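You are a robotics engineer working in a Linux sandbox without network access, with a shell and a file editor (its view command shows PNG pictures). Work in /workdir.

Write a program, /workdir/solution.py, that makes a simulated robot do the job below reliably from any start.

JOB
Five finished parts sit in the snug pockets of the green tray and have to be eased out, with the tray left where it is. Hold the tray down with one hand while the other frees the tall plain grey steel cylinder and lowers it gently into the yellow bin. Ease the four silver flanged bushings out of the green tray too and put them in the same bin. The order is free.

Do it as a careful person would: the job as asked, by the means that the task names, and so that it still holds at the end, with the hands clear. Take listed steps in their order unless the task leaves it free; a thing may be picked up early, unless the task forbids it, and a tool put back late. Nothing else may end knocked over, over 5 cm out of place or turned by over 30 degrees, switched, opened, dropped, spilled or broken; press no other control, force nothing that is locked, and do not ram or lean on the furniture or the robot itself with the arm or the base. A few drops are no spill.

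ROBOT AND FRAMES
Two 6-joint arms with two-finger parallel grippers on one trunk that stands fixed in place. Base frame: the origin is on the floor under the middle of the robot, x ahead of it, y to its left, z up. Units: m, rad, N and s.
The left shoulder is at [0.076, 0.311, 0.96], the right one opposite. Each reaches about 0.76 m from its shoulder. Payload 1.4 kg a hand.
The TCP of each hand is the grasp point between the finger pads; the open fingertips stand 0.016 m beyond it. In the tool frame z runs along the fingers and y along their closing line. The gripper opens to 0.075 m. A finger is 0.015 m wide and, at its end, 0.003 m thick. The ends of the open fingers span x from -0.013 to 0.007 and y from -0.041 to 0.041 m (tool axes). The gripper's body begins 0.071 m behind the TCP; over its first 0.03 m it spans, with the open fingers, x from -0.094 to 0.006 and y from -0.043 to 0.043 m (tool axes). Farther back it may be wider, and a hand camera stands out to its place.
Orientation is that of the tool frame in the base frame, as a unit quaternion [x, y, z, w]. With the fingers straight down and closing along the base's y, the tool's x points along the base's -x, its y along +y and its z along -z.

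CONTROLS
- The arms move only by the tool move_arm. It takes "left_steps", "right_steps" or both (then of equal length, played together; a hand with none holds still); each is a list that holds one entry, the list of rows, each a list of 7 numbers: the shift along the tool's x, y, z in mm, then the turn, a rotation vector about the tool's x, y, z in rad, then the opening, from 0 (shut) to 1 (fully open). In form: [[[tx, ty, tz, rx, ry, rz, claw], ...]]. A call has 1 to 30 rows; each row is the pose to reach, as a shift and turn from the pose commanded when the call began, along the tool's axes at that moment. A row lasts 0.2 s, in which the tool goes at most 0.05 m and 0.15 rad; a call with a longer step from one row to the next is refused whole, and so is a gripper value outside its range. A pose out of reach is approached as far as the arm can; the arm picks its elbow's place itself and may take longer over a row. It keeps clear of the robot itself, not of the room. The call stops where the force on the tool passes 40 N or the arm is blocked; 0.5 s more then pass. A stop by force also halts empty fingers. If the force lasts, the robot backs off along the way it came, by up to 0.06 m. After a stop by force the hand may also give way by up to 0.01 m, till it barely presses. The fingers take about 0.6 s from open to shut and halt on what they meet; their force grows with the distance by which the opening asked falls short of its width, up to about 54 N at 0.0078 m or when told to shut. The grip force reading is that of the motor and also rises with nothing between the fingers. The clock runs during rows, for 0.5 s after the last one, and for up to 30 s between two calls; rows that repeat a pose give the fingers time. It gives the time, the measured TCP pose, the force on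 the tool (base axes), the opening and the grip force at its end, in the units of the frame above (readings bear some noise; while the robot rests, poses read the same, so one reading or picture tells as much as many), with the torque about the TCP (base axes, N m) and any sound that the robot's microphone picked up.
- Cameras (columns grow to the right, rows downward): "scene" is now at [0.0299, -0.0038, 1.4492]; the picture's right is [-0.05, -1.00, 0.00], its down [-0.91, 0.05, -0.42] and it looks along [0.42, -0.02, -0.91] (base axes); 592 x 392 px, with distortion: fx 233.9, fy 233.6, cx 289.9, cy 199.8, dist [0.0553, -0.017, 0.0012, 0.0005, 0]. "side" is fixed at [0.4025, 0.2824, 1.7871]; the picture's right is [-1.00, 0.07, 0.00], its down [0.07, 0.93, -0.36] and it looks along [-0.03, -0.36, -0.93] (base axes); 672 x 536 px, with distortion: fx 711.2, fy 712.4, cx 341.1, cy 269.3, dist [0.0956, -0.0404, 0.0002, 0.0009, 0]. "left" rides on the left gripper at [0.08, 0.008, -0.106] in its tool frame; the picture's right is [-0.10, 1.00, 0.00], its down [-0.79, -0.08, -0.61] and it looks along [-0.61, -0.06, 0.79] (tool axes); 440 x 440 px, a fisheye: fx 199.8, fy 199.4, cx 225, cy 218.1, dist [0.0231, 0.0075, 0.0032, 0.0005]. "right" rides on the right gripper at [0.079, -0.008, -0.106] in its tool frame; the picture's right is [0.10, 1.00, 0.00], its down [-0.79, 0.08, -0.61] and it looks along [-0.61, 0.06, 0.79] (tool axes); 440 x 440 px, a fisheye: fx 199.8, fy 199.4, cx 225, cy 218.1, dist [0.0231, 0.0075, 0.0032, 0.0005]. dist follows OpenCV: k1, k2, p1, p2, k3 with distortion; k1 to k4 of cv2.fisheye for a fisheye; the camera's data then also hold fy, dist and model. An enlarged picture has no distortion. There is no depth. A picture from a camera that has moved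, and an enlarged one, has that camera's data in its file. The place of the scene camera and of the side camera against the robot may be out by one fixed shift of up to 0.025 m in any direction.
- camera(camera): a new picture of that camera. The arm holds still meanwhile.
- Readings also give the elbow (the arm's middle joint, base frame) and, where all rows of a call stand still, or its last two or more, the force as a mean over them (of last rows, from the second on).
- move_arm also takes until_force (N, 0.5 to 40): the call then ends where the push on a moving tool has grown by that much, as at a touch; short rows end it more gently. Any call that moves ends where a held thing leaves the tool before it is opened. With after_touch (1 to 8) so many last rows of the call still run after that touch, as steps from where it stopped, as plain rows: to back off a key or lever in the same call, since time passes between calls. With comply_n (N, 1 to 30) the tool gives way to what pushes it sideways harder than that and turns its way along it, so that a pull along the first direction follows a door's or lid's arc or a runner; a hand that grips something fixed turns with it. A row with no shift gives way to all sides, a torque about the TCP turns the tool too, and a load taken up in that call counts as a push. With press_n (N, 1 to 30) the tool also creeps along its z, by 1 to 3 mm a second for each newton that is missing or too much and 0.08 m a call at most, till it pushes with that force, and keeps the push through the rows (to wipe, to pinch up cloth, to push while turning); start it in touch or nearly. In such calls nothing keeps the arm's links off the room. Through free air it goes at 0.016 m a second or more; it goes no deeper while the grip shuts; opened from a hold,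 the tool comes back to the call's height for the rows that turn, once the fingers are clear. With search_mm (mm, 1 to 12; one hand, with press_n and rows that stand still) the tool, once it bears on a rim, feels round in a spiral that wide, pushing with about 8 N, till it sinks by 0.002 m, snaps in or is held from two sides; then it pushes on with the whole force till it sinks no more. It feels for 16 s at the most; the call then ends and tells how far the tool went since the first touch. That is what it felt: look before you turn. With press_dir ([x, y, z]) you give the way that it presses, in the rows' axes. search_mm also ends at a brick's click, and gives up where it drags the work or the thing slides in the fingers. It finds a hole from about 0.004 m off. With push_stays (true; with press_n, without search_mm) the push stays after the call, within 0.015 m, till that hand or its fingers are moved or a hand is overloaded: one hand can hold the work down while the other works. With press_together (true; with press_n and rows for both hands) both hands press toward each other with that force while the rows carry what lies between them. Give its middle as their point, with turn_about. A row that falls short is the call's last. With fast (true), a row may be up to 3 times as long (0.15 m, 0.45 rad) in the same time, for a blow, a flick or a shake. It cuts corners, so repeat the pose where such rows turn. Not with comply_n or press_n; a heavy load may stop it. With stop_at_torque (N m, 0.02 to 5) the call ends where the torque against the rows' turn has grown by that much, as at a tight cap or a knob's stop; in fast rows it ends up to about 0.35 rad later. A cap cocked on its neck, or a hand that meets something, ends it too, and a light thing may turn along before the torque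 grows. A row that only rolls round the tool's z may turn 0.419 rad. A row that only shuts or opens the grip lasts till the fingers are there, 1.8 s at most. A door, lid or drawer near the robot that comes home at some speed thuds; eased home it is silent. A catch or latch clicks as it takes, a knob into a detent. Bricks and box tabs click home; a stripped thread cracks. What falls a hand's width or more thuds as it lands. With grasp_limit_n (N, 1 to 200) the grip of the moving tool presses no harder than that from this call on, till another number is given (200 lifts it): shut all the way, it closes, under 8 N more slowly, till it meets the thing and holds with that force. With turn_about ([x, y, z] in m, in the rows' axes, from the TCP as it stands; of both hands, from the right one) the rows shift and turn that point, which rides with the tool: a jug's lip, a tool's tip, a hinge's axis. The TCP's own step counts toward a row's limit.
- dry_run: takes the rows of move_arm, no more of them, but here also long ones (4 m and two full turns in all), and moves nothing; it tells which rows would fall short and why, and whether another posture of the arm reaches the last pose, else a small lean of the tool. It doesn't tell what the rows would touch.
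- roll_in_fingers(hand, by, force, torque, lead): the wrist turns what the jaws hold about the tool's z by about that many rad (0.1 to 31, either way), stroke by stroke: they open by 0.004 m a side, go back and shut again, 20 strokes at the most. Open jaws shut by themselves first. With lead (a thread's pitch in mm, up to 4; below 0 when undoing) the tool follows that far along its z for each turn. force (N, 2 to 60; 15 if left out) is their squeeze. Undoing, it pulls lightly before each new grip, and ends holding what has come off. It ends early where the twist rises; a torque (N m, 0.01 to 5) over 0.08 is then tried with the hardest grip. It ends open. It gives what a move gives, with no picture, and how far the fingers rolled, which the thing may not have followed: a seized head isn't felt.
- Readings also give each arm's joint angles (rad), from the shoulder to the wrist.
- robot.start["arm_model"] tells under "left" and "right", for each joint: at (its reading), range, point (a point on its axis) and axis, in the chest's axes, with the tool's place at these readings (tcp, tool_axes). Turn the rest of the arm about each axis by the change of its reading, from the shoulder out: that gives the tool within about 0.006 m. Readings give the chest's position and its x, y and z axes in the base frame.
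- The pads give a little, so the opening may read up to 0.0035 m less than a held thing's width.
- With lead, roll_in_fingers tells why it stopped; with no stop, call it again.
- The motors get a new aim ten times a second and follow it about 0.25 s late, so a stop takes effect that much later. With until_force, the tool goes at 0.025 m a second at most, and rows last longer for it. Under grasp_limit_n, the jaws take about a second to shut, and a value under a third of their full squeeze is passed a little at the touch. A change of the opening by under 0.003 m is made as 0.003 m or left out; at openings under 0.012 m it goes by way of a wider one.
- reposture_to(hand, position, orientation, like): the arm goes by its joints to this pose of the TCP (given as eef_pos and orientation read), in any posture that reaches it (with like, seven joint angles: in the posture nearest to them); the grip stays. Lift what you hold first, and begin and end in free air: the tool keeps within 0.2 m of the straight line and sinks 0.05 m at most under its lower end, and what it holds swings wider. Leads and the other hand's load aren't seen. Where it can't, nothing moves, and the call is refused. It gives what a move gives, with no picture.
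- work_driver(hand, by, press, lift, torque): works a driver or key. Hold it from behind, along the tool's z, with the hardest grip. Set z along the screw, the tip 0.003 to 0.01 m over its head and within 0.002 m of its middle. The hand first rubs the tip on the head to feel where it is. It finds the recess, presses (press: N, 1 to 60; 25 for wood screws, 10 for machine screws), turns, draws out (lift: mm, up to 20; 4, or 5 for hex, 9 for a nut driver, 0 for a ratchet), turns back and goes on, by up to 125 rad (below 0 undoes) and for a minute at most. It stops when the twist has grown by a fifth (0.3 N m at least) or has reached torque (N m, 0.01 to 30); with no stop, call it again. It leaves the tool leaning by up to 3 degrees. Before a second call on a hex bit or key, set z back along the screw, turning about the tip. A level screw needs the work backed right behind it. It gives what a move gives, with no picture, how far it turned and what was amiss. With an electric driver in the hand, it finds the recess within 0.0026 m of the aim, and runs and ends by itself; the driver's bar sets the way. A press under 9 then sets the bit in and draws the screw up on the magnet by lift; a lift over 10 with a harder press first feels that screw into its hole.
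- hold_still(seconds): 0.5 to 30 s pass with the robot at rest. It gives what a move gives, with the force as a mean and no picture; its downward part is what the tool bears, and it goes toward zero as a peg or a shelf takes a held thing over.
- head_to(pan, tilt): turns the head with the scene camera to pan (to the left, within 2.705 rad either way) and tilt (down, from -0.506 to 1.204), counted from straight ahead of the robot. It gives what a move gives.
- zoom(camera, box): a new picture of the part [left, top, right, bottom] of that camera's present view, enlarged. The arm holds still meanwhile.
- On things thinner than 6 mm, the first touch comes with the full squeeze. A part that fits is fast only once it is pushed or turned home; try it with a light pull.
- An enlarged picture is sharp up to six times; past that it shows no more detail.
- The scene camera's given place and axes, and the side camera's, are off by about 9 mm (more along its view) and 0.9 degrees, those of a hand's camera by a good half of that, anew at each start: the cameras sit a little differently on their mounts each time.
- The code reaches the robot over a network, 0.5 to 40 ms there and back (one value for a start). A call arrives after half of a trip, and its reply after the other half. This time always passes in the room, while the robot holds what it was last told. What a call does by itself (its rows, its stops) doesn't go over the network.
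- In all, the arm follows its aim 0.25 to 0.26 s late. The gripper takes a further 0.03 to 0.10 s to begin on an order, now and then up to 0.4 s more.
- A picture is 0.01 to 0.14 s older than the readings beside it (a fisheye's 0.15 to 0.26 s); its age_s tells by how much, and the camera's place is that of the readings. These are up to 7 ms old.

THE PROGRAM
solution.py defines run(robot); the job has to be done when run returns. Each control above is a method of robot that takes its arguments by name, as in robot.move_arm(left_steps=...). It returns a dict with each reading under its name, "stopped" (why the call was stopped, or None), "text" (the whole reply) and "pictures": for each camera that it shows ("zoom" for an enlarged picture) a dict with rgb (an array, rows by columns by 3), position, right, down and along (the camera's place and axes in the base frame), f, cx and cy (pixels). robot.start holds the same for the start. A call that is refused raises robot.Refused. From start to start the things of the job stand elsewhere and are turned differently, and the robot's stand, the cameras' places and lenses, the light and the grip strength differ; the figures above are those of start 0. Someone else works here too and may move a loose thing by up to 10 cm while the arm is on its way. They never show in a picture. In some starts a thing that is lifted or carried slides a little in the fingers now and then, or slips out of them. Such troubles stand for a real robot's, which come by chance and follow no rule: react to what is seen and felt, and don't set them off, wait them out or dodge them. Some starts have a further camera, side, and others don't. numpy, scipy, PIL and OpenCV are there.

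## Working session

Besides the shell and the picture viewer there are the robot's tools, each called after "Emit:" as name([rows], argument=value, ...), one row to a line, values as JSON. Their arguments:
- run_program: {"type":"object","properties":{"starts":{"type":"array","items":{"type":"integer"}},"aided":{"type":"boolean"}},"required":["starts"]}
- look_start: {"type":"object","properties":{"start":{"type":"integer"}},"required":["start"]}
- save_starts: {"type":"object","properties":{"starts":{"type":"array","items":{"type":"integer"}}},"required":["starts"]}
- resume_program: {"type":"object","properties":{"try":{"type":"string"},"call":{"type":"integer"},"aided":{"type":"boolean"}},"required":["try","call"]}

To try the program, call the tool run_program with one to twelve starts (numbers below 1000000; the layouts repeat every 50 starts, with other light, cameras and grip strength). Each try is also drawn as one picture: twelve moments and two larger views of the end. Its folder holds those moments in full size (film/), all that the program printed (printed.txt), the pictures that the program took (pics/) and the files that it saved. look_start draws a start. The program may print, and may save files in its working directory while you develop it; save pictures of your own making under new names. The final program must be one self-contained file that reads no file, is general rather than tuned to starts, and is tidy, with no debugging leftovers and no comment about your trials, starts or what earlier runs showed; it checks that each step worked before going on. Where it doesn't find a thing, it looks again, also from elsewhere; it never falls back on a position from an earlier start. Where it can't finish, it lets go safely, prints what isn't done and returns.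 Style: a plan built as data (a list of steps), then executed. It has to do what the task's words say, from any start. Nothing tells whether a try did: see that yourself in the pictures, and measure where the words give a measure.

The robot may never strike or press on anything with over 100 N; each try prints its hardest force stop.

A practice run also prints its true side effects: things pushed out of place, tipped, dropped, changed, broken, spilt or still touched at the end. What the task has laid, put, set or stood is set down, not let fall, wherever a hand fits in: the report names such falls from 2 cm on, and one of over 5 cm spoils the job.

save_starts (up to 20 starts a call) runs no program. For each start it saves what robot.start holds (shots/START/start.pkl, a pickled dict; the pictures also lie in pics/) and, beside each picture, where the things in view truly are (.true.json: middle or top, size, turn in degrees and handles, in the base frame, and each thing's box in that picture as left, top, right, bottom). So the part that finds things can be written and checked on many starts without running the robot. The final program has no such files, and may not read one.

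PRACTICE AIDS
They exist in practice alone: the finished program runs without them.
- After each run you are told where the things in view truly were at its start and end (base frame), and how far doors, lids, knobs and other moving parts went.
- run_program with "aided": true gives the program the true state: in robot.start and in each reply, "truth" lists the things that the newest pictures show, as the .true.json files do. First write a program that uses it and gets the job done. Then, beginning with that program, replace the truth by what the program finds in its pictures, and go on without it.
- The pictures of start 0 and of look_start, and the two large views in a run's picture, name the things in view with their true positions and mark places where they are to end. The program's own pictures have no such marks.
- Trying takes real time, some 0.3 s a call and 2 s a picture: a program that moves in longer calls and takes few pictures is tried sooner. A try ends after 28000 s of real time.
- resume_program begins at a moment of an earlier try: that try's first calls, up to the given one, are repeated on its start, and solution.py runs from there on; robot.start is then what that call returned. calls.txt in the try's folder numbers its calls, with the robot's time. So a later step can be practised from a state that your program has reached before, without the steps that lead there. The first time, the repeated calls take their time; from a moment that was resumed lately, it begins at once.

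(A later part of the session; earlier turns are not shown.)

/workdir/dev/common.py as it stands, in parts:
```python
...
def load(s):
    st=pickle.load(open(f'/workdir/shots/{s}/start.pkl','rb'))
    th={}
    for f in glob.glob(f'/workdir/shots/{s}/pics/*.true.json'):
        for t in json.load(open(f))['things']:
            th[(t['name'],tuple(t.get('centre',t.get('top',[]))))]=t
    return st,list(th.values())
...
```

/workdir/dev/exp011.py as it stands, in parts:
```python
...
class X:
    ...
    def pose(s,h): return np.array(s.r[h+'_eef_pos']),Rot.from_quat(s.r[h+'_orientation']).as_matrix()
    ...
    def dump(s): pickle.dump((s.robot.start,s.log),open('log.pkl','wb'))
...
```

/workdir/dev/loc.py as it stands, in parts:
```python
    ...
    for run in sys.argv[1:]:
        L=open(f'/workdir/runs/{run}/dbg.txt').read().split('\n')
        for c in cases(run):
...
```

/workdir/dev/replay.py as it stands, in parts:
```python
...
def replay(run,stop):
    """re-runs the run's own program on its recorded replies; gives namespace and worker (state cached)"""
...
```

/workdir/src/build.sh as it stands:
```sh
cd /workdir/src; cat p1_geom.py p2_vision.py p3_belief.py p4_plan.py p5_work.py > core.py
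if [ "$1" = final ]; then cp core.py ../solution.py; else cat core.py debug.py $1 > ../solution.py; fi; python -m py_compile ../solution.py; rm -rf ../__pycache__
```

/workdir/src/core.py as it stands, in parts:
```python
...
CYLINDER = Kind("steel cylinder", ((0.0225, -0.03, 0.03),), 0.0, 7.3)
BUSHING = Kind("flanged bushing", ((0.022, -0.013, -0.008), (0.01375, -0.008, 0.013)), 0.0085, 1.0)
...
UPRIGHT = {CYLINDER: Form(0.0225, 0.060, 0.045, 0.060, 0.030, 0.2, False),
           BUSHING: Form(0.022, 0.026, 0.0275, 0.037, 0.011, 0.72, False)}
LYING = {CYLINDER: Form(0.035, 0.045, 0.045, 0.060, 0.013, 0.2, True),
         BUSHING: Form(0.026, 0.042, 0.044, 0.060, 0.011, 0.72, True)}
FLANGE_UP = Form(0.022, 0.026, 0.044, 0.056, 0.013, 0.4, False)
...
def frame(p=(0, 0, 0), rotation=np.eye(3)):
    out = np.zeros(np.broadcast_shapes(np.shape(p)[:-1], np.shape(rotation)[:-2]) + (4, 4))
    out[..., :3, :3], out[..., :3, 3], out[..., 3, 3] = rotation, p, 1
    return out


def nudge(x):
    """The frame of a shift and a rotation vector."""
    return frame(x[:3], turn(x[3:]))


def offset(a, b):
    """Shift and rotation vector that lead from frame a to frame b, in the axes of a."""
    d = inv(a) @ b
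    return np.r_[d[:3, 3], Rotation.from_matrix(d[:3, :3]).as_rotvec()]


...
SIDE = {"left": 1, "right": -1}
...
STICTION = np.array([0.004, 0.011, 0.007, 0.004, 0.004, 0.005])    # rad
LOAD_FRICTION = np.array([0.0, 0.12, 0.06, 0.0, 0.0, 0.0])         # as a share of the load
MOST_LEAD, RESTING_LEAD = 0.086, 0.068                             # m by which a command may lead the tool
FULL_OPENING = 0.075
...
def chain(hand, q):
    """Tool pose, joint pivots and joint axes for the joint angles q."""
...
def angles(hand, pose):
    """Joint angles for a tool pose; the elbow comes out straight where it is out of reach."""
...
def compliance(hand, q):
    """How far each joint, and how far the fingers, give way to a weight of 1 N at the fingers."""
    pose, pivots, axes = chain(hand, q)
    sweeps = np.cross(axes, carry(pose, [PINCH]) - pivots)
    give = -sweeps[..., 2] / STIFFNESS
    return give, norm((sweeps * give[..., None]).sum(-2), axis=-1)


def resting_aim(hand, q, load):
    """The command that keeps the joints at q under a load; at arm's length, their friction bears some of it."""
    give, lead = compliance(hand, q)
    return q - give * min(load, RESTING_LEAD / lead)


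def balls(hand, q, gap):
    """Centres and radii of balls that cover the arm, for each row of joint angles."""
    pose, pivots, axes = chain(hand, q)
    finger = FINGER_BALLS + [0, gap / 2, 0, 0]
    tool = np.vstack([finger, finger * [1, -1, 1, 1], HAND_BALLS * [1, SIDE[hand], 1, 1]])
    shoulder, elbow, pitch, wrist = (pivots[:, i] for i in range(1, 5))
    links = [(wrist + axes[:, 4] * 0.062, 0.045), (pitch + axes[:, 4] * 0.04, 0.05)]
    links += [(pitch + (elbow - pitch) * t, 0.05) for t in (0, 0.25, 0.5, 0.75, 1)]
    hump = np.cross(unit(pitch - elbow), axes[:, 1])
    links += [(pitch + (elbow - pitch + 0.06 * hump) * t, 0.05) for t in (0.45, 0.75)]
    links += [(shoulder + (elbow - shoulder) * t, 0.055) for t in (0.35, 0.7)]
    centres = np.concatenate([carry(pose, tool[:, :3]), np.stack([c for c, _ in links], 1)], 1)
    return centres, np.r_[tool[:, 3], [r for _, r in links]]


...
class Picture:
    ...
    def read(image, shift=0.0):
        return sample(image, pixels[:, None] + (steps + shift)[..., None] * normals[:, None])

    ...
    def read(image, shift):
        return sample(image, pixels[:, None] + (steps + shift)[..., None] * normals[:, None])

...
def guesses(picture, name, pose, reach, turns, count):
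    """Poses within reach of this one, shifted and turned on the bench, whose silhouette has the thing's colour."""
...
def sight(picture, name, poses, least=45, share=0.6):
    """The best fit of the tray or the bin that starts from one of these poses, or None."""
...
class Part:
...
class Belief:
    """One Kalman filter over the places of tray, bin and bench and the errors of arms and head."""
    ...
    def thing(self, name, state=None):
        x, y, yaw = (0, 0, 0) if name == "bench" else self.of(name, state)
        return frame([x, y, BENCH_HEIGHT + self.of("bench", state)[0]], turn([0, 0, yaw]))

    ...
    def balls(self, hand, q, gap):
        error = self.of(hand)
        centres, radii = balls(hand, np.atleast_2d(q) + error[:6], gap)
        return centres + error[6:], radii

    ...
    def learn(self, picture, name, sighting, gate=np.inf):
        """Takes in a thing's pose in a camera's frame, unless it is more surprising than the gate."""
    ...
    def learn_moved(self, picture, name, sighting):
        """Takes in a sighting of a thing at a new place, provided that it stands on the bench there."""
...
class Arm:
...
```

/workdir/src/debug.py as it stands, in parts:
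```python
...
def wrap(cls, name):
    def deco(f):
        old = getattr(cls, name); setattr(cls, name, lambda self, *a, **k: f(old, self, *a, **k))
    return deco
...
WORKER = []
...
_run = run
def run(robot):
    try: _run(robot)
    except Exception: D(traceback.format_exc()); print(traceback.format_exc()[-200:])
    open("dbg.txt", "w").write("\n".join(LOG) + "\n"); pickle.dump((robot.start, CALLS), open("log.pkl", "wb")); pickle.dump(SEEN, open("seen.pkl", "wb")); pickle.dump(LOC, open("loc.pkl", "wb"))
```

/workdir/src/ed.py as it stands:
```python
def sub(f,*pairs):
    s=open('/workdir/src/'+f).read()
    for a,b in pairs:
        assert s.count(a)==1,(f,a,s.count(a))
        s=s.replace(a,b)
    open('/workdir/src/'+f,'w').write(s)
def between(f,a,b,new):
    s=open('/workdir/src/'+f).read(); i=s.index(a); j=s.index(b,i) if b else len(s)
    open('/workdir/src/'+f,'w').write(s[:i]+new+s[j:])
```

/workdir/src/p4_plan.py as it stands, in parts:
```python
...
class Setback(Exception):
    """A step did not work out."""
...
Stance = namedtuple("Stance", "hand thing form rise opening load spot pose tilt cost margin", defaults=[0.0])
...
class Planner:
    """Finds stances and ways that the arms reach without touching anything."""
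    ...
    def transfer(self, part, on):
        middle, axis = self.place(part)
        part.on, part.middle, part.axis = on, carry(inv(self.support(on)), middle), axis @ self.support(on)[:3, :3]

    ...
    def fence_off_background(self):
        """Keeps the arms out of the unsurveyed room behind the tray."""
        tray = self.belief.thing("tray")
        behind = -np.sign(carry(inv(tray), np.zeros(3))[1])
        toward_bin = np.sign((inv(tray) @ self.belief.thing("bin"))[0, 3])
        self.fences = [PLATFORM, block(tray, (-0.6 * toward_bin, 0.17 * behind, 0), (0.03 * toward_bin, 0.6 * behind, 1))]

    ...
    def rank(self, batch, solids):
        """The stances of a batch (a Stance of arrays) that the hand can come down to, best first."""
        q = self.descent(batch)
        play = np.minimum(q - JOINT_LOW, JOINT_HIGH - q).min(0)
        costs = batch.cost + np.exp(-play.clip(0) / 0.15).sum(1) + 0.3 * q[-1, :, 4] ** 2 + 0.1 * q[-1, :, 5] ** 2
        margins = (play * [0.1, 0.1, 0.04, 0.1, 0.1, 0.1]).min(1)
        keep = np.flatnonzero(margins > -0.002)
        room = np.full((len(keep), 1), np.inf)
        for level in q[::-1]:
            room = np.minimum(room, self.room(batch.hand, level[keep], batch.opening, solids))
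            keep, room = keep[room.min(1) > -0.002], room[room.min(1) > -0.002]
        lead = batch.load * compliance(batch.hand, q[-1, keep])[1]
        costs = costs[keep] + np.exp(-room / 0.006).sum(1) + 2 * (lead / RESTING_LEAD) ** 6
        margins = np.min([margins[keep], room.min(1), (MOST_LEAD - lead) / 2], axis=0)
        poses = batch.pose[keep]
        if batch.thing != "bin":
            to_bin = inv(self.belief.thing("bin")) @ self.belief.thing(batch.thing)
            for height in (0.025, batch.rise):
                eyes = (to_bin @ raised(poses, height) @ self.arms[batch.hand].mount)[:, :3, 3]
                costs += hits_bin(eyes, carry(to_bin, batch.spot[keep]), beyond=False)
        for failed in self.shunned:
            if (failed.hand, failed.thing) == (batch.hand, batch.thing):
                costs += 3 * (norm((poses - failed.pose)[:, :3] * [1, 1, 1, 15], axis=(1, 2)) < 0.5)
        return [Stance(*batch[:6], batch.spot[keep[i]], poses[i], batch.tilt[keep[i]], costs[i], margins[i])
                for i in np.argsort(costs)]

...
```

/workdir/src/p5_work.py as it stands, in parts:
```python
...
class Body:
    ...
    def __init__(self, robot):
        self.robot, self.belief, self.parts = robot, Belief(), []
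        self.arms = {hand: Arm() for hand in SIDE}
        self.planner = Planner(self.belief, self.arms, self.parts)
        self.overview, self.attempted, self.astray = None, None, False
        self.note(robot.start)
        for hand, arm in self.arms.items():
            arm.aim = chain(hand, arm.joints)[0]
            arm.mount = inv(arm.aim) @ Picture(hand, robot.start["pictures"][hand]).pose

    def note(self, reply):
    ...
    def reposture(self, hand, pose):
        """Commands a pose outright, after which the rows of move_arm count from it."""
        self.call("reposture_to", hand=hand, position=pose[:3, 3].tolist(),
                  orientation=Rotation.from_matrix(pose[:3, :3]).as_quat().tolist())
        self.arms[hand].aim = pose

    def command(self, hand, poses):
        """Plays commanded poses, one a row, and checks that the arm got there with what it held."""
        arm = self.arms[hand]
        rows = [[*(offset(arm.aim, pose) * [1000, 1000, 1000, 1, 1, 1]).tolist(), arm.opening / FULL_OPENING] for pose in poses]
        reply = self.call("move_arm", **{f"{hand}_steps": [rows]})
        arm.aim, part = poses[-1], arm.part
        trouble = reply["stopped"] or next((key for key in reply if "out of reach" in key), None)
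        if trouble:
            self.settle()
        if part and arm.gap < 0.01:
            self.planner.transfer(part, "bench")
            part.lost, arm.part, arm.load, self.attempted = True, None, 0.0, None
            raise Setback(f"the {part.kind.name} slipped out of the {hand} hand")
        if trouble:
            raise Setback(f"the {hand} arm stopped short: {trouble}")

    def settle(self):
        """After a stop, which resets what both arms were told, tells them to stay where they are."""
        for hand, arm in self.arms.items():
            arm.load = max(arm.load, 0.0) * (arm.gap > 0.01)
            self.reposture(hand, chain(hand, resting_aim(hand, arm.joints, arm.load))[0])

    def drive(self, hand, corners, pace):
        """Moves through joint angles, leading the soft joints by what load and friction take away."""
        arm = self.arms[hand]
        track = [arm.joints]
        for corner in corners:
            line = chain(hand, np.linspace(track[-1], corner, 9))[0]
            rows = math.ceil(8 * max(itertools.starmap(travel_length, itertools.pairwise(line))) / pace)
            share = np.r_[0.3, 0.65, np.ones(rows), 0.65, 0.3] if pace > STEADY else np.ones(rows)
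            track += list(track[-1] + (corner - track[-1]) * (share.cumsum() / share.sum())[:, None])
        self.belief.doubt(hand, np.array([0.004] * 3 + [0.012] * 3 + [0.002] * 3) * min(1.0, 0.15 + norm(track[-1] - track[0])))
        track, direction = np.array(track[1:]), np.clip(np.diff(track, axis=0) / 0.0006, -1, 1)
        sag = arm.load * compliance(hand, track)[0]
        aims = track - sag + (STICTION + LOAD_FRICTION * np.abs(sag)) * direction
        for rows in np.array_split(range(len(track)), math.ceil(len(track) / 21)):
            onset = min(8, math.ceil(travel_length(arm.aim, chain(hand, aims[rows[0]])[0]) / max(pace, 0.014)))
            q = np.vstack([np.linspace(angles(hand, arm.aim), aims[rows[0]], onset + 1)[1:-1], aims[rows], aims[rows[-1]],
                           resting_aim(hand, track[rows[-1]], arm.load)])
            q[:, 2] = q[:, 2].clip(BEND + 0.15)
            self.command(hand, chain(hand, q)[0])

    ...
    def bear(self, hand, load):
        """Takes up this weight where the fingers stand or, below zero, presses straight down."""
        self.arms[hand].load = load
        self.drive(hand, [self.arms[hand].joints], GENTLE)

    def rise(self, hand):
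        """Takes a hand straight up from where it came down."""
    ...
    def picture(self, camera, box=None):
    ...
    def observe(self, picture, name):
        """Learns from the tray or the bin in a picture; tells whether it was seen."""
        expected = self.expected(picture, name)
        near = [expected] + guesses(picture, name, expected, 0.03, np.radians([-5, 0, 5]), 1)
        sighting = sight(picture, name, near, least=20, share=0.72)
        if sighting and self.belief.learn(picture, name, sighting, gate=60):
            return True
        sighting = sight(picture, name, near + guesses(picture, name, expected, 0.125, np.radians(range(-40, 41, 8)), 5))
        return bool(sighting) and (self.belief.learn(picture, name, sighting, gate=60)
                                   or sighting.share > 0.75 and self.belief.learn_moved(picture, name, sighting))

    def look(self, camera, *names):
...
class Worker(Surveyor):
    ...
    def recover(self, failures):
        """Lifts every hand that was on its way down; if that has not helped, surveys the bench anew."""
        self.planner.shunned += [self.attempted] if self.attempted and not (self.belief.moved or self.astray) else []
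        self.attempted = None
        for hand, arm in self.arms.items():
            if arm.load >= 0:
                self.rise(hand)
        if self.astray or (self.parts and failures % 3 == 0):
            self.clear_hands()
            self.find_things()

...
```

```bash
cd /workdir/dev; cp /tmp/a.py a.py; cat >> a.py <<'EOF'
np.set_printoptions(precision=3)
for run in('026_start34','026_start44'):
    cs=pickle.load(open(f'/workdir/runs/{run}/log.pkl','rb'))[1]
    i=[i for i,c in enumerate(cs) if 'blocked' in (c[3].get('stopped') or '')][0]
    print(np.array(cs[i][2]['right_steps'][0])[-7:]); 
    for j in range(i-4,i+1):
        r=cs[j][3]
        if 'right_eef_pos' in r: print(j+1,cs[j][0],r['t'],r['right_eef_pos'],r['right_contact_force'],r['right_joint angles'],compliance('right',np.array(r['right_joint angles'])[[0,1,3,4,5,6]])[1], compliance('right',angles('right',frame(*pose(r,'right'))))[1]*7.3)
EOF
python a.py
```

```text
[116, 121, 128] ['0.83 -0.25 sat 0.38 [525.  44. 743.]', '0.86 -0.25 sat 0.43 [521.  43. 752.]', '0.80 -0.22 sat 0.29 [521.  46. 747.]']
[134, 146, 152] ['0.86 -0.25 sat 0.43 [521.  43. 752.]', '0.86 -0.25 sat 0.42 [520.  42. 753.]', '0.81 -0.23 sat 0.29 [522.  51. 747.]']
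[140, 158, 164] ['0.80 -0.23 sat 0.29 [520.  47. 747.]', '0.86 -0.25 sat 0.42 [521.  43. 753.]', '0.80 -0.23 sat 0.30 [519.  49. 747.]']
019_start12 98 6 stopped in row 6 (left hand): the held thing left the tool; the comman [0.3533, 0.372, 0.816] [-0.5, -0.2, -0.6]
019_start26 54 8 stopped in row 4 (right hand): the held thing left the tool; the comma [0.5149, 0.0683, 0.8525] [6.8, 4.9, 1.7]
024_start10 135 8 stopped in row 8 (right hand): the held thing left the tool; the comma [0.499, 0.1072, 0.811] [-0.4, -1.4, 0.2]
026_start34 55 18 stopped in row 18 (right hand): the arm was blocked; the commanded pos [0.2853, 0.3325, 0.7814] [0.6, 2.4, 0.9]
026_start34 190 18 stopped in row 5 (left hand): the held thing left the tool; the comman [0.2716, 0.4193, 0.8381] [-0.3, 0.8, 0.9]
026_start42 132 8 stopped in row 6 (right hand): the held thing left the tool; the comma [0.5502, -0.0026, 0.8023] [-1.9, -0.3, -0.1]
026_start42 240 8 stopped in row 8 (right hand): the held thing left the tool; the comma [0.5944, -0.0008, 0.807] [0.0, -0.2, -0.3]
026_start42 289 13 stopped in row 13 (right hand): the held thing left the tool; the comm [0.5968, 0.0026, 0.7677] [6.3, 2.9, -1.6]
026_start44 57 18 stopped in row 18 (right hand): the arm was blocked; the commanded pos [0.3666, 0.2406, 0.913] [0.3, 1.1, -4.3]
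026_start62 55 8 stopped in row 7 (left hand): the held thing left the tool; the comman [0.3285, 0.2867, 0.8434] [0.4, 0.7, -0.7]
026_start62 108 18 stopped in row 17 (right hand): the held thing left the tool; the comm [0.5108, 0.0619, 1.0019] [-0.5, -0.6, -0.1]
026_start62 376 7 stopped in row 4 (left hand): the held thing left the tool; the comman [0.2702, 0.3558, 0.8026] [0.6, -0.2, 0.0]
[[-101.865   -9.256  -34.461    0.035   -0.195   -0.111    0.   ]
 [-103.724   -9.012  -35.989    0.035   -0.195   -0.111    0.   ]
 [-105.575   -8.761  -37.524    0.035   -0.195   -0.111    0.   ]
 [-107.419   -8.503  -39.066    0.035   -0.195   -0.111    0.   ]
 [-109.255   -8.239  -40.614    0.035   -0.195   -0.111    0.   ]
 [-109.255   -8.239  -40.614    0.035   -0.195   -0.111    0.   ]
 [ -84.061   -6.678  -29.858    0.024   -0.15    -0.084    0.   ]]
52 move_arm 94.4 [0.2854, 0.3363, 0.7687] [4.0, 8.9, -1.2] [1.131, 1.412, 0.0, 0.614, 0.257, 1.068, -0.337] 0.008509222175434981 0.08142342901519659
53 move_arm 95.5 [0.2855, 0.3362, 0.7677] [-2.5, -5.3, 0.7] [1.129, 1.412, 0.0, 0.616, 0.255, 1.065, -0.34] 0.008528501183341966 0.08129711285485851
54 move_arm 96.9 [0.2859, 0.3364, 0.7691] [-2.7, -4.7, 0.0] [1.129, 1.414, 0.0, 0.607, 0.262, 1.066, -0.34] 0.008528917953113188 0.08142264147343578
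55 move_arm 101.5 [0.2853, 0.3325, 0.7814] [0.6, 2.4, 0.9] [1.129, 1.375, 0.0, 0.625, 0.302, 1.07, -0.342] 0.008395635496551482 0.07980721800701232
[[ -89.393  -41.834  -88.464    0.1     -0.11    -0.084    0.   ]
 [ -97.388  -46.477 -102.28     0.119   -0.127   -0.098    0.   ]
 [-102.398  -49.146 -111.353    0.131   -0.137   -0.108    0.   ]
 [-104.66   -50.287 -115.562    0.137   -0.142   -0.112    0.   ]
 [ -99.046  -53.834 -119.221    0.145   -0.129   -0.106    0.   ]
 [ -99.046  -53.834 -119.221    0.145   -0.129   -0.106    0.   ]
 [ -86.821  -50.903 -110.739    0.132   -0.112   -0.082    0.   ]]
53 move_arm 95.4 [0.3253, 0.3071, 0.7786] [-1.0, -0.6, 0.0] [1.035, 1.318, 0.0, 0.785, 0.195, 0.927, -0.56] 0.009367544207340837 0.07790224082543908
54 move_arm 99.6 [0.3264, 0.305, 0.7963] [5.2, 8.1, -8.6] [1.033, 1.279, 0.0, 0.785, 0.243, 0.93, -0.56] 0.009254159910885443 0.07710231383964504
55 move_arm 102.0 [0.3269, 0.3038, 0.8397] [-5.1, -7.6, -7.0] [1.031, 1.213, 0.0, 0.74, 0.36, 0.93, -0.564] 0.009123982277646665 0.07556598416577269
57 move_arm 111.6 [0.3666, 0.2406, 0.913] [0.3, 1.1, -4.3] [0.923, 0.918, 0.0, 1.009, 0.394, 0.922, -0.56] 0.008414578898909276 0.06920105953176645
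```

```bash
cd /workdir/dev; cat > a.py <<'EOF'
from v import *
np.set_printoptions(precision=0)
out=[]
for f in sorted(glob.glob('/workdir/runs/02*/log.pkl')+glob.glob('/workdir/runs/019*/log.pkl')):
    st,cs=pickle.load(open(f,'rb'))
    aim={h:frame(*pose(st,h)) for h in SIDE}; t=0
    for i,(c,_,k,r) in enumerate(cs):
        if c=='reposture_to': aim[k['hand']]=frame(k['position'],Rot.from_quat(k['orientation']).as_matrix())
        if c=='move_arm':
            h='left' if 'left_steps' in k else 'right'; rows=np.array(k[h+'_steps'][0])
            P=[aim[h]@nudge(x[:6]/[1000,1000,1000,1,1,1]) for x in rows]; aim[h]=P[-1]; m=frame(*pose(r,h))
            b='blocked' in (r.get('stopped') or '')
            if norm((m-P[-1])[:3,3])>.06 or b: out.append((norm((m-P[-1])[:3,3]),f[14:25],i+1,len(rows),'BLOCKED' if b else '',(P[-1]-m)[:3,3]*1000,'prev %.0f'%(1000*norm((m-P[-2 if len(P)>1 else -1])[:3,3])),(angles(h,P[-1])-angles(h,m))*1000,r[h+'_contact_force'],'dt %.1f'%(r['t']-t-.2*len(rows))))
            if r.get('stopped'): aim={h:frame(*pose(r,h)) for h in SIDE}
        t=r.get('t',t)
out.sort(key=lambda x:-x[0])
for n,o in enumerate(out):
    if n<25 or o[4]: print('%.0f'%(o[0]*1000),*o[1:])
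print(len(out))
EOF
python a.py; grep -A25 " 57 !!" ../runs/026_start44/dbg.txt | grep -v "^left" | cut -c1-200
```

```text
144 026_start34 190 18  [ 84. -97.  66.] prev 144 [-380.  108. -395.  310. -110.   35.] [-0.3, 0.8, 0.9] dt -1.3
144 019_start12 54 8 BLOCKED [ 25.  55. 130.] prev 144 [   0. -112.  -79. -167.   -4.    1.] [0.3, 1.6, -5.3] dt 1.1
139 024_start10 54 22 BLOCKED [ 44.  25. 129.] prev 135 [  -3. -115.  -56. -225.   20.  -26.] [0.1, -0.8, -5.2] dt 4.5
131 026_start44 57 18 BLOCKED [ 13.  33. 126.] prev 145 [  -2.  -93.  -82. -194.   79.   -9.] [0.3, 1.1, -4.3] dt 6.0
128 019_start12 56 8 BLOCKED [ 23.  54. 114.] prev 128 [   1. -111.  -72. -144.   -5.    1.] [0.3, 0.3, -6.4] dt 1.1
104 019_start12 52 14 BLOCKED [15. 38. 96.] prev 104 [   2.  -90.  -40. -116.   -2.   -1.] [-1.2, -1.9, 1.0] dt 1.0
87 019_start4/ 51 14  [27. 24. 78.] prev 87 [  0. -81. -47. -69.  14.   2.] [1.7, 2.9, -11.9] dt 0.5
86 019_start4/ 52 8  [26. 23. 79.] prev 86 [ -0. -72. -61. -72.  15.   1.] [-0.1, -0.1, -10.1] dt 0.6
84 026_start62 107 17  [13. 14. 82.] prev 120 [   0.  -50.  -46. -131.   -4.  -12.] [-6.1, -5.5, -7.5] dt 6.2
83 019_start16 62 8  [24. 24. 76.] prev 83 [  1. -77. -45. -81. -13.   0.] [0.4, -0.3, -10.2] dt 0.5
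83 019_start16 61 14  [25. 26. 75.] prev 83 [ -0. -80. -37. -80.  -7.   0.] [1.7, 1.8, -9.2] dt 0.5
80 019_start16 64 21  [18. 11. 77.] prev 87 [  -2.  -60.  -42. -119.   -5.   -3.] [-2.8, -1.6, -8.1] dt 2.9
80 026_start34 55 18 BLOCKED [ 8. 30. 74.] prev 107 [  0. -62. -43. -89.  33.   5.] [0.6, 2.4, 0.9] dt 1.0
77 024_start10 52 10  [19. 19. 72.] prev 105 [   3.  -62.  -32. -102.  -31.   -1.] [-7.0, -8.0, -7.3] dt 0.7
77 019_start12 63 3  [22. 16. 72.] prev 77 [  -0.  -71.  -29. -119.   -4.   -6.] [4.7, 4.5, -7.7] dt 0.8
76 019_start12 60 27  [22. 18. 70.] prev 76 [  -3.  -68.  -26. -126.   10.   -3.] [5.7, 5.4, -7.5] dt 5.4
75 024_start10 51 18  [21. 20. 69.] prev 102 [  0. -58. -35. -94. -28.   2.] [9.8, 12.3, -8.1] dt 0.5
75 026_start34 61 23  [14. 20. 71.] prev 82 [  -1.  -64.  -36. -106.   45.    3.] [-1.0, -0.5, -8.4] dt 6.9
74 026_start62 104 19  [12. 28. 67.] prev 102 [  0. -56. -42. -83.   6.  -7.] [-2.0, -5.0, -6.1] dt 0.6
74 026_start44 54 18  [ 7. 27. 69.] prev 97 [  2. -59. -37. -86.  40.  -2.] [5.2, 8.1, -8.6] dt 0.6
73 026_start38 57 20  [20. 12. 70.] prev 78 [ -2. -72. -37. -89.  20.   3.] [-4.7, -2.2, -8.9] dt 5.7
73 026_start62 43 5  [-13. -38. -60.] prev 73 [ -2.  47.  26. 121.  -3.  15.] [-0.2, 0.7, 6.0] dt 0.5
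72 024_start23 48 5  [-20. -29. -63.] prev 72 [ -1.  48.  32. 107.  23.  17.] [1.5, 3.8, 4.6] dt 0.6
72 026_start44 55 9  [ 6. 23. 68.] prev 94 [  2. -64. -23. -99.  34.   5.] [-5.1, -7.6, -7.0] dt 0.6
71 026_start62 105 10  [11. 25. 65.] prev 96 [  0. -54. -36. -91.   5.  -7.] [-5.5, -11.5, -7.3] dt 0.7
52
 57 !! t: 111.6
right_eef_pos: [0.3666, 0.2406, 0.913]
right_orientation: [0.681, -0.555, -0.355, -0.319]
right_contact_force: [0.3, 1.1, -4.3]
right_moment: [0.17, -0.12, 0.04]
right_finger_gap: 0.0444
right_grasp_force: 57.9
right_joint angles: [0.923, 0.918, 0.0, 1.009, 0.394, 0.922, -0.56]
right_elbow: [0.1991, -0.1169, 1.1202]
right joints allow a turn about the tool's z of: [2.618, -1.396]
chest position: [0.0001, -0.0001, 0.9599]
chest axes: [[1.0, 0.0, -0.0001], [0.0, 1.0, -0.0001], [0.0001, 0.0001, 1.0]]
head pan, tilt: [-0.051, 1.051]
stops so far: 1
stopped in row 18 (right hand): the arm was blocked; the commanded pose is now the measured one
 59 SETBACK the right arm stopped short: stopped in row 18 (right hand): the arm was blocked; the commanded pose is now the measured one
 60   slide left z 79.5 err [-0.1  0.3 -0.8] defl [-2. -5.  0.  2.  0.  1.] F [1.5, 0.2, -0.2] gap 0.0
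 61    TRUTH ('ste', (0.367, 0.237, 0.883), None, 1)
```

```bash
cd /workdir/dev; cat > a.py <<'EOF'
from v import *
np.set_printoptions(precision=0)
out=[]
for f in sorted(glob.glob('/workdir/runs/02*/log.pkl')+glob.glob('/workdir/runs/019*/log.pkl')):
    st,cs=pickle.load(open(f,'rb'))
    try: seen=pickle.load(open(f.replace('log.','seen.'),'rb'))
    except Exception: continue
    aim={h:frame(*pose(st,h)) for h in SIDE}; last=dict(st); err={}
    for i,(c,_,k,r) in enumerate(cs):
        last.update(r)
        for e in seen:
            if e['call']==i+1 and e['ok'] and e.get('mount') is not None: h=k['camera']; err[h]=(e['world']@inv(e['mount']))[:3,3]-pose(last,h)[0]
        if c=='reposture_to': aim[k['hand']]=frame(k['position'],Rot.from_quat(k['orientation']).as_matrix())
        if c=='move_arm':
            h='left' if 'left_steps' in k else 'right'; rows=np.array(k[h+'_steps'][0])
            P=[aim[h]@nudge(x[:6]/[1000,1000,1000,1,1,1]) for x in rows]; aim[h]=P[-1]; m=frame(*pose(r,h))
            b='blocked' in (r.get('stopped') or ''); d=(P[-1]-m)[:3,3]
            if (norm(d)>.06 or b) and h in err: out.append((norm(d-err[h]),f[14:25],i+1,len(rows),'BLOCKED' if b else '',d*1000,'%.0f'%(norm(d)*1000),'err',err[h]*1000,'rot %.3f'%norm(offset(m,P[-1])[3:])))
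            if r.get('stopped'): aim={h:frame(*pose(r,h)) for h in SIDE}
out.sort(key=lambda x:-x[0])
for n,o in enumerate(out):
    if n<25 or o[4]: print('%.0f'%(o[0]*1000),*o[1:])
EOF
python a.py; grep "^ 5[5-9] \|^ 6[0-4] " ../runs/026_start34/dbg.txt | cut -c1-170
```

```text
157 019_start12 54 8 BLOCKED [ 25.  55. 130.] 144 err [  7. -10. -11.] rot 0.358
151 026_start44 57 18 BLOCKED [ 13.  33. 126.] 131 err [ -0. -15. -16.] rot 0.382
149 024_start10 54 22 BLOCKED [ 44.  25. 129.] 139 err [ 16. -17. -11.] rot 0.406
147 026_start34 190 18  [ 84. -97.  66.] 144 err [-9. -4. -1.] rot 0.452
142 019_start12 56 8 BLOCKED [ 23.  54. 114.] 128 err [  7. -10. -11.] rot 0.327
118 019_start12 52 14 BLOCKED [15. 38. 96.] 104 err [  7. -10. -11.] rot 0.247
102 026_start62 107 17  [13. 14. 82.] 84 err [  9. -18. -15.] rot 0.227
95 019_start4/ 51 14  [27. 24. 78.] 87 err [-6.  0. -7.] rot 0.198
94 026_start44 54 18  [ 7. 27. 69.] 74 err [ -0. -15. -16.] rot 0.188
94 026_start62 104 19  [12. 28. 67.] 74 err [  9. -18. -15.] rot 0.181
94 019_start4/ 52 8  [26. 23. 79.] 86 err [-6.  0. -7.] rot 0.205
92 026_start44 55 9  [ 6. 23. 68.] 72 err [ -0. -15. -16.] rot 0.187
91 026_start62 105 10  [11. 25. 65.] 71 err [  9. -18. -15.] rot 0.183
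91 024_start10 52 10  [19. 19. 72.] 77 err [ 16. -17. -11.] rot 0.198
90 019_start16 62 8  [24. 24. 76.] 83 err [-1. -5. -5.] rot 0.203
90 019_start16 61 14  [25. 26. 75.] 83 err [-1. -5. -5.] rot 0.198
90 019_start12 63 3  [22. 16. 72.] 77 err [ -1.  -8. -12.] rot 0.219
89 024_start10 51 18  [21. 20. 69.] 75 err [ 16. -17. -11.] rot 0.190
87 019_start12 60 27  [22. 18. 70.] 76 err [  7. -10. -11.] rot 0.221
86 019_start16 64 21  [18. 11. 77.] 80 err [-1. -5. -5.] rot 0.220
85 026_start34 55 18 BLOCKED [ 8. 30. 74.] 80 err [-4.  0. -5.] rot 0.194
83 026_start44 62 13  [ 4. 19. 60.] 63 err [ -0. -15. -16.] rot 0.181
81 019_start12 58 8  [11. 24. 62.] 67 err [  7. -10. -11.] rot 0.159
81 026_start34 61 23  [14. 20. 71.] 75 err [-4.  0. -5.] rot 0.209
79 026_start38 57 20  [20. 12. 70.] 73 err [-3.  1. -5.] rot 0.197
 55 !! t: 101.5
 57 SETBACK the right arm stopped short: stopped in row 18 (right hand): the arm was blocked; the commanded pose is now the measured one
 58   slide left z 79.5 err [1.3 0.2 0.3] defl [ 4.  3. -2.  6. -1.  7.] F [0.4, 1.1, 2.0] gap 0.0
 59   slide right z 113.9 err [-0.4 -1.5 -1.8] defl [   0.  -59.  -17. -112.   31.    1.] F [4.9, 10.6, -7.3] gap 0.044
 60    TRUTH ('ste', (0.285, 0.337, 0.808), None, 2)
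 60    learn scene tray True 54 0.68 news [11.  -4.7 -5.3] left [10.5 -4.6 -5.4] thing [0.  0.1 0. ]
 60    learn scene bin True 107 0.96 news [  0.3 -18.6  -3. ] left [  0.4 -18.3  -3. ] thing [-0.  0.  0.]
 61  travel right t 119.3 err [-0.6 -0.9 -7.1] gap 0.044
 62    TRUTH ('ste', (0.47, 0.154, 0.885), None, 1)
 62    learn scene tray True 104 0.83 news [ 7.  -9.5 -6.4] left [ 6.6 -8.9 -6.2] thing [-0.   0.1 -0. ]
 62    learn scene bin True 139 0.93 news [ 4.3 -7.2 -7.6] left [ 4.6 -7.  -7.7] thing [-0.   0.1  0. ]
 63    learn right bin True 74 0.99 news [ 3.1 -5.7  2.3] left [ 0.2 -0.7 -0.2] thing [ 0.2 -0.  -0.1]
 64   slide right z 193.9 err [-0.7  0.3 -2.1] defl [  -1.  -60.  -28. -112.   38.    1.] F [-1.5, -1.8, -8.5] gap 0.044
```

```bash
cd /workdir/dev; cat > a.py <<'EOF'
from v import *
run,n,extra=sys.argv[1],int(sys.argv[2]),float(sys.argv[3])
cs=pickle.load(open(f'/workdir/runs/{run}/log.pkl','rb'))[1]
rows=np.array(cs[n-1][2]['right_steps'][0]); rows[-1]+=extra*(rows[-1]-rows[-2])
open('../solution.py','w').write(f'''
def run(robot):
    r=robot.move_arm(right_steps=[{rows.tolist()}])
    print({{k:v for k,v in r.items() if k.startswith("right") and "allow" not in k or k in ("stopped","t")}})
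''')
EOF
python a.py 026_start34 55 0.4
```

```text
(no output)
```

Emit:
resume_program(try="026_start34", call=54)

```text
start 34: the program ran to its end; ended at 101 s after 1 calls; force stops 0; side effects: pack tray is still touched; spare blank is still touched; picture: runs/027_start34/film.png
truly, at the start (base frame, m): pocket tray middle [0.252, 0.413, 0.723], turned -45.0 degrees; steel blank middle [0.287, 0.342, 0.749], turned -45.0 degrees; parts bin middle [0.487, 0.066, 0.777], turned -158.0 degrees; flanged bushing middle [0.216, 0.413, 0.732], turned -45.0 degrees; flanged bushing middle [0.252, 0.449, 0.732], turned -45.0 degrees; flanged bushing middle [0.287, 0.413, 0.732], turned -45.0 degrees; flanged bushing middle [0.216, 0.484, 0.732], turned -45.0 degrees; marker pen middle [0.549, 0.512, 0.724], turned -37.0 degrees
truly, at the end (base frame, m): pocket tray middle [0.252, 0.413, 0.723], turned -45.0 degrees; steel blank middle [0.286, 0.337, 0.761], turned -45.0 degrees; parts bin middle [0.487, 0.066, 0.777], turned -158.0 degrees; flanged bushing middle [0.216, 0.413, 0.732], turned -45.0 degrees; flanged bushing middle [0.252, 0.449, 0.732], turned -45.0 degrees; flanged bushing middle [0.287, 0.413, 0.732], turned -45.0 degrees; flanged bushing middle [0.216, 0.484, 0.732], turned -45.0 degrees; marker pen middle [0.549, 0.512, 0.724], turned -37.0 degrees; hex key middle [0.605, 0.54, 0.717], turned -57.0 degrees; reject tray middle [0.108, 0.75, 0.735], turned -45.0 degrees; bench scale middle [0.697, 0.258, 0.724], turned -45.0 degrees; bench scale tare button middle [0.675, 0.158, 0.734], slid to -0.0 (shut 0.0, open 0.002)
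truly, parts that move: bench scale tare button slides from 0 (shut) to 2 (open) mm: -0 at the start, -0 to -0 on the way, -0 at the end; gauge lifting lever turns from 0 (shut) to 60 (open) degrees: 0 at the start, 0 to 0 on the way, 0 at the end
{'stopped': None, 't': 101.1, 'right_eef_pos': [0.2866, 0.333, 0.7836], 'right_orientation': [0.667, -0.587, -0.362, -0.281], 'right_contact_force': [-5.0, -10.3, -4.5], 'right_moment': [0.05, -0.06, -0.02], 'right_finger_gap': 0.044, 'right_grasp_force': 58.1, 'right_joint angles': [1.127, 1.37, 0.0, 0.632, 0.293, 1.068, -0.34], 'right_elbow': [0.18, -0.0481, 1.013]}
```

```bash
cd /workdir/dev; cat > creep.py <<'EOF'
from v import *
np.set_printoptions(precision=0)
for run in sys.argv[1:]:
    st,cs=pickle.load(open(f'/workdir/runs/{run}/log.pkl','rb')); last=None; ev=[]
    for i,(c,_,k,r) in enumerate(cs):
        try: t=thing(r.get('truth',[]),'pocket tray')
        except IndexError: continue
        p=np.r_[np.array(t['centre'])*1000,t['yaw']]
        if last is not None and abs(p-last).max()>.5: ev.append((i+1,f'  moved {p-last} since {j}'))
        last=p; j=i+1
    for l in open(f'/workdir/runs/{run}/dbg.txt'):
        if 'ROUTE' in l or 'SETB' in l or 'PUT' in l: ev.append((int(l.split()[0]),l[4:].strip().replace('flanged ','').replace('  ',' ')[:130 if 'ROUTE' in l else 30]))
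    print(run); [print(*e) for e in sorted(ev,key=lambda e:e[0])]
EOF
python creep.py 026_start62 026_start34 026_start44 026_start33; grep "^ *\(3[5-9]\|4[0-6]\) " ../runs/026_start62/dbg.txt | cut -c1-150
```

```text
026_start62
30 ROUTE steel cylinder tray | right tray [ 25.2 -25.2  4. ] tilt 58 side -37 cost 11.3 | left tray [ 75.8 -25.2  4. ] tilt -20 side 
55   moved [ 1. -1.  0.  0.] since 54
56   moved [ 1. -2.  0.  0.] since 55
57 SETBACK the steel cylinder sli
80 ROUTE steel cylinder tray | left tray [-75.8 -25.2  4. ] tilt 15 side 0 cost 3.2 | right tray [ 81.5 -22.5 10. ] tilt 55 side -11 
104   moved [0. 1. 0. 0.] since 103
110 SETBACK the steel cylinder sli
258 SETBACK the steel cylinder is 
301 ROUTE bushing tray | right tray [ 75.8 -25.2  4. ] tilt 52 side 35 cost 5.7 | left tray [25.2 25.2 4. ] tilt 10 side 0 cost 2.1 | 
315   moved [ 0. -1.  0.  0.] since 314
330   moved [ 0. -1.  0.  0.] since 329
350 PUT bushing left bin [-41.  0.
351 ROUTE bushing tray | right tray [ 75.8 -25.2  4. ] tilt 52 side 35 cost 5.6 | left tray [-25.2 -25.2  4. ] tilt 20 side 0 cost 2.1
365   moved [-1. -1.  0.  0.] since 364
378 SETBACK the bushing slipped ou
401 ROUTE bushing tray | right tray [ 75.8 -25.2  4. ] tilt 52 side 35 cost 5.6 | left tray [-26.5 -24.6  3.5] tilt 20 side -1 cost 3.
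418   moved [ 0.  0.  0. -1.] since 417
430   moved [ 0. -1.  0.  0.] since 429
450 PUT bushing left bin [-41. -66
451 ROUTE bushing tray | right tray [ 75.8 -25.2  4. ] tilt 52 side 35 cost 5.6 | left tray [-25.2 25.2  4. ] tilt 20 side 0 cost 2.0 
476   moved [-1. -1.  0.  1.] since 475
480   moved [ 0. -1.  0. -1.] since 479
499 PUT bushing left bin [-20.5 66
500 ROUTE bushing tray | right tray [ 75.8 -25.2  4. ] tilt 45 side 0 cost 4.9 | left tray [-75.8 25.2  4. ] tilt 10 side 0 cost 1.8 |
512   moved [0. 0. 0. 1.] since 511
513   moved [0. 1. 0. 0.] since 512
526   moved [-1. -2.  0. -1.] since 525
545 PUT bushing left bin [ 20.5 -8
026_start34
30 ROUTE steel cylinder tray | left tray [ 25.2 -25.2  4. ] tilt 15 side -15 cost 7.9 | right tray [ 75.8 -25.2  4. ] tilt 55 side 0 
57 SETBACK the right arm stopped 
76 PUT steel cylinder right bin [
77 ROUTE bushing tray | right tray [ 75.8 -25.2  4. ] tilt 52 side 35 cost 6.1 | left tray [25.2 25.2 4. ] tilt 20 side 0 cost 2.4 | 
105   moved [-1. -2.  0. -1.] since 104
125 PUT bushing left bin [ 0. 16.5
126 ROUTE bushing tray | right tray [ 75.8 -25.2  4. ] tilt 52 side 45 cost 8.0 | left tray [-25.2 -25.2  4. ] tilt -20 side 0 cost 3.
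171 PUT bushing left bin [41. 49.5
172 ROUTE bushing tray | right tray [ 75.8 -25.2  4. ] tilt 52 side 45 cost 4.5 | left tray [-25.2 25.2  4. ] tilt 20 side 0 cost 2.0 
190   moved [-1. -1.  0.  1.] since 189
192 SETBACK the bushing slipped ou
203 ROUTE bushing tray | right tray [ 75.8 -25.2  4. ] tilt 52 side 35 cost 6.2 | left tray [-26.1 27.7  1.2] tilt 20 side -0 cost 3.1
216   moved [ 1. -1.  0.  0.] since 215
232   moved [ 0. -1.  0. -1.] since 231
252 PUT bushing left bin [ 41. -33
253 ROUTE bushing tray | right tray [ 75.8 -25.2  4. ] tilt 52 side 35 cost 5.9 | left tray [-75.8 25.2  4. ] tilt 10 side 0 cost 2.5 
276   moved [ 0. -1.  0.  0.] since 275
281   moved [-1. -2.  0.  0.] since 280
300 PUT bushing left bin [-20.5 -3
026_start44
30 ROUTE steel cylinder tray | left tray [ 25.2 -25.2  4. ] tilt 15 side -15 cost 5.6 | right tray [ 75.8 -25.2  4. ] tilt 55 side 0 
59 SETBACK the right arm stopped 
78 PUT steel cylinder right bin [
79 ROUTE bushing tray | right tray [ 75.8 -25.2  4. ] tilt 52 side 35 cost 6.0 | left tray [25.2 25.2 4. ] tilt 20 side 0 cost 2.0 | 
92   moved [ 0. -1.  0.  0.] since 91
106   moved [-1.  0.  0.  0.] since 105
126 PUT bushing left bin [-41.  49
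127 ROUTE bushing tray | right tray [ 75.8 -25.2  4. ] tilt 45 side 31 cost 5.4 | left tray [-25.2 -25.2  4. ] tilt 10 side 0 cost 2.1
142   moved [1. 0. 0. 0.] since 141
143   moved [-1.  0.  0.  0.] since 142
156   moved [ 0. -1.  0. -1.] since 155
175 PUT bushing left bin [-41. -16
176 ROUTE bushing tray | right tray [ 75.8 -25.2  4. ] tilt 52 side 35 cost 5.9 | left tray [-25.2 25.2  4. ] tilt 0 side 0 cost 1.9 |
188   moved [0. 0. 0. 1.] since 187
189   moved [ 0.  0.  0. -1.] since 188
204   moved [ 0. -2.  0.  0.] since 203
225 PUT bushing left bin [41. 49.5
226 ROUTE bushing tray | right tray [ 75.8 -25.2  4. ] tilt 45 side 0 cost 5.0 | left tray [-75.8 25.2  4. ] tilt 20 side 0 cost 1.9 |
238   moved [0. 1. 0. 0.] since 237
253   moved [ 0. -1.  0.  0.] since 252
274 PUT bushing left bin [ 0. 82.5
026_start33
32 ROUTE steel cylinder tray | left tray [75.8 25.2 4. ] tilt 15 side -11 cost 2.5 | right tray [-75.8 25.2  4. ] tilt 40 side 0 cost
66 SETBACK the bin has been moved
69 SETBACK the bin has been moved
87 PUT steel cylinder right bin [
88 ROUTE bushing tray | left tray [75.8 25.2 4. ] tilt 15 side -11 cost 2.3 | right tray [-25.2 -25.2  4. ] tilt 30 side 0 cost 2.8 |
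122 PUT bushing right bin [ 0. -82
123 ROUTE bushing tray | right tray [-75.8 -25.2  4. ] tilt 25 side 0 cost 3.1 | left tray [25.2 25.2 4. ] tilt 48 side 0 cost 2.5 | l
173 PUT bushing left bin [ 41. -49
174 ROUTE bushing tray | left tray [75.8 25.2 4. ] tilt 52 side -35 cost 4.7 | right tray [ 25.2 -25.2  4. ] tilt 40 side 0 cost 2.3 |
187   moved [-1.  0.  0.  0.] since 186
218 PUT bushing right bin [-41. -4
219 ROUTE bushing tray | right tray [-75.8 25.2  4. ] tilt 25 side 0 cost 2.4 | left tray [ 75.8 -25.2  4. ] tilt 30 side 0 cost 1.9 |
220   moved [-2.  1.  0.  0.] since 219
267 PUT bushing left bin [ 0. -16.
 35  travel right t 70.9 err [-0.1 -0.1  1.8] gap 0.0
 36    learn scene tray True 94 0.86 news [ 4.8 -0.9 -2.8] left [ 4.8 -0.9 -2.7] thing [-0. -0.  0.]
 36    learn scene bin True 95 0.93 news [ 2.7 -0.4  1. ] left [ 2.5 -0.3  1. ] thing [ 0. -0. -0.]
 37    learn right tray True 70 0.80 news [ 5.1  7.1 -4.6] left [ 0.2  0.2 -0.1] thing [-1.6 -1.5  0.7]
 38   slide right z 82.7 err [-1.6 -2.7 -8.1] defl [ -2. -10.  -3.  -3.   3.   1.] F [0.2, -0.7, -0.7] gap 0.0
 39   slide right z 42.7 err [-0.1 -0.5  1. ] defl [ -1.   5.   0. -10.   2.   2.] F [0.9, 1.8, 0.7] gap 0.0
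 40    learn right tray True 54 0.90 news [-0.5 -1.2 -0.7] left [ 0.2 -0.1  0.2] thing [ 0.2  0.1 -0.1]
 41   slide right z 22.7 err [0.3 0.2 1.2] defl [  0.   3.   4. -12.  -1.   2.] F [-0.1, -1.0, 1.1] gap 0.0
 45  travel left t 86.3 err [-0.5  0.3  0.8] gap 0.06
 46    learn scene tray True 98 0.82 news [ 9.5 -2.1 -5.3] left [ 9.4 -2.2 -5.3] thing [-0.1 -0.  -0. ]
 46    learn scene bin True 115 0.98 news [1.5 1.6 2. ] left [1.5 1.4 1.9] thing [-0.  0. -0.]
```

```bash
cd /workdir/src && cat > /tmp/e.py <<'EOF'
from ed import *
between('p1_geom.py','def resting_aim(hand, q, load):','def balls(','''def friction(sag):
    """How far the command must lead each joint, beyond its sag, before it moves."""
    return STICTION + LOAD_FRICTION * np.abs(sag)


def resting_aim(hand, q, load):
    """The command that keeps the joints at q under a load; at arm's length, their friction bears some of it."""
    give, lead = compliance(hand, q)
    sag = give * load
    return q - sag + friction(sag) * np.clip(sag / 0.01, -1, 1) * np.clip((abs(load) * lead - EASY_LEAD) / 0.018, 0, 1)


''')
sub('p1_geom.py',('MOST_LEAD, RESTING_LEAD = 0.086, 0.068                             #','EASY_LEAD, MOST_LEAD = 0.05, 0.086                                 #'))
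sub('p4_plan.py',('2 * (lead / RESTING_LEAD) ** 6','8 * (lead / MOST_LEAD) ** 6'))
sub('p5_work.py',
('''        aims = track - sag + (STICTION + LOAD_FRICTION * np.abs(sag)) * direction''','''        aims = track - sag + friction(sag) * direction'''),
('''            arm.load = max(arm.load, 0.0) * (arm.gap > 0.01)
            self.reposture(hand, chain(hand, resting_aim(hand, arm.joints, arm.load))[0])
''','''            self.reposture(hand, chain(hand, resting_aim(hand, arm.joints, max(arm.load, 0.0)))[0])
'''),
('''        if trouble:
            self.settle()
        if part and arm.gap < 0.01:
            self.planner.transfer(part, "bench")
            part.lost, arm.part, arm.load, self.attempted = True, None, 0.0, None
            raise Setback(f"the {part.kind.name} slipped out of the {hand} hand")
        if trouble:
            raise Setback(f"the {hand} arm stopped short: {trouble}")
''','''        if part and arm.gap < 0.01:
            self.planner.transfer(part, "bench")
            part.lost, arm.part, self.attempted = True, None, None
        if trouble or part is not arm.part:
            arm.load = part.kind.weight if arm.part else 0.0
            self.settle()
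            raise Setback(f"the {hand} arm stopped short: {trouble}" if part is arm.part
                          else f"the {part.kind.name} slipped out of the {hand} hand")
'''),
('''        for hand, arm in self.arms.items():
            if arm.load >= 0:
                self.rise(hand)
''','''        for hand, arm in sorted(self.arms.items(), key=lambda item: item[1].load):
            if arm.load < 0:
                self.bear(hand, arm.load)
            else:
                self.rise(hand)
'''),
('''        """Lifts every hand that was on its way down; if that has not helped, surveys the bench anew."""''',
 '''        """Renews the hold on the tray and lifts the other hand; if that has not helped, surveys the bench anew."""'''),
('''        sighting = sight(picture, name, near + guesses(picture, name, expected, 0.125, np.radians(range(-40, 41, 8)), 5))
        return bool(sighting) and (self.belief.learn(picture, name, sighting, gate=60)
                                   or sighting.share > 0.75 and self.belief.learn_moved(picture, name, sighting))
''','''        stance = picture.camera in SIDE and self.arms[picture.camera].stance
        overlooks = not (stance and stance.thing == name)
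        far = guesses(picture, name, expected, 0.125, np.radians(range(-40, 41, 8)), 5) if overlooks else []
        sighting = sight(picture, name, near + far)
        return bool(sighting) and (self.belief.learn(picture, name, sighting, gate=60) or
                                   overlooks and sighting.share > 0.75 and self.belief.learn_moved(picture, name, sighting))
'''))
EOF
PYTHONPATH=. python /tmp/e.py
cat > snap.py <<'EOF'

def snapshot(s):
    S = lambda x: x and tuple(tuple(v) if i == 2 and v else v for i, v in enumerate(x))
    return copy.deepcopy(dict(state=s.belief.state, cover=s.belief.cover, spots=s.planner.bench_spots,
        parts=[(p.kind.name, p.on, p.middle, p.axis, p.seated, p.lost) for p in s.parts],
        arms={h: dict(vars(a), part=a.part and s.parts.index(a.part) + 1, grip=S(a.grip), stance=S(a.stance)) for h, a in s.arms.items()}))
def restore(robot, d):
    s = Worker.__new__(Worker); s.robot, s.belief = robot, Belief(); s.belief.state, s.belief.cover = d["state"], d["cover"]; WORKER.append(s)
    s.parts = [Part(CYLINDER if p[0][0] == "s" else BUSHING, *p[1:]) for p in d["parts"]]
    forms = [*UPRIGHT.values(), *LYING.values(), FLANGE_UP]
    S = lambda x: x and Stance(*x)._replace(form=x[2] and min(forms, key=lambda f: norm(np.array(f, float)[:5] - np.array(x[2], float)[:5])))
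    s.arms = {h: Arm(**dict(a, part=a["part"] and s.parts[a["part"] - 1], grip=S(a["grip"]), stance=S(a["stance"]))) for h, a in d["arms"].items()}
    s.planner = Planner(s.belief, s.arms, s.parts); s.planner.bench_spots = d["spots"]; s.planner.fence_off_background()
    s.attempted, s.astray = None, False; s.overview = s.picture("scene"); return s
SNAPS = []
@wrap(Body, "call")
def _(old, s, *a, **k): SNAPS.append(snapshot(s)); return old(s, *a, **k)
EOF
sed -i 's|pickle.dump(LOC, open("loc.pkl", "wb"))|pickle.dump(LOC, open("loc.pkl", "wb")); pickle.dump(SNAPS, open("snaps.pkl", "wb"))|' debug.py
sed -i 's/cat core.py debug.py \$1/cat core.py debug.py snap.py $1/' build.sh
cat > ../dev/mk.py <<'EOF'
# mk.py RUN CALL 'code using w' : builds a solution that goes on from that call
import sys,os,pickle,base64,copy,textwrap,subprocess
run,n,code=sys.argv[1],int(sys.argv[2]),sys.argv[3]; d=f'/workdir/runs/{run}'
if os.path.exists(d+'/snaps.pkl'): snap=pickle.load(open(d+'/snaps.pkl','rb'))[n]
elif os.path.exists(f'/tmp/{run}_{n}.pkl'): snap=pickle.load(open(f'/tmp/{run}_{n}.pkl','rb'))
else:
    from replay import replay
    G,w=replay(run,n); exec(open('../src/snap.py').read().split('def restore')[0]); snap=snapshot(w); pickle.dump(snap,open(f'/tmp/{run}_{n}.pkl','wb'))
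open('../src/exp.py','w').write(f'\nimport base64\ndef _run(robot):\n    w = restore(robot, pickle.loads(base64.b64decode({base64.b64encode(pickle.dumps(snap))!r})))\n'+textwrap.indent(code,'    ')+'\n')
subprocess.run(['bash','../src/build.sh','exp.py'])
EOF
cd ../dev; time python mk.py 026_start34 104 '
def T():
    t=[t for t in CALLS[-1][3]["truth"] if t["name"]=="pocket tray" and t["size"][1]>.1]; print(t and (t[0]["centre"],t[0]["yaw"]), w.tool("right")[:3,3]*1000, CALLS[-1][3].get("right_contact_force"))
T(); w.bear("right",-3); T(); w.bear("right",0); T(); w.slide("right",raised(w.tool("right"),.012),GENTLE); T(); w.rise("right"); T()'
```

```text
put part 1 of 5 into the bin: the right arm stopped short: stopped in row 18 (right hand): the arm was blocked; the commanded pose is now the measured one
real	0m39.353s
user	0m38.495s
sys	0m0.615s
```

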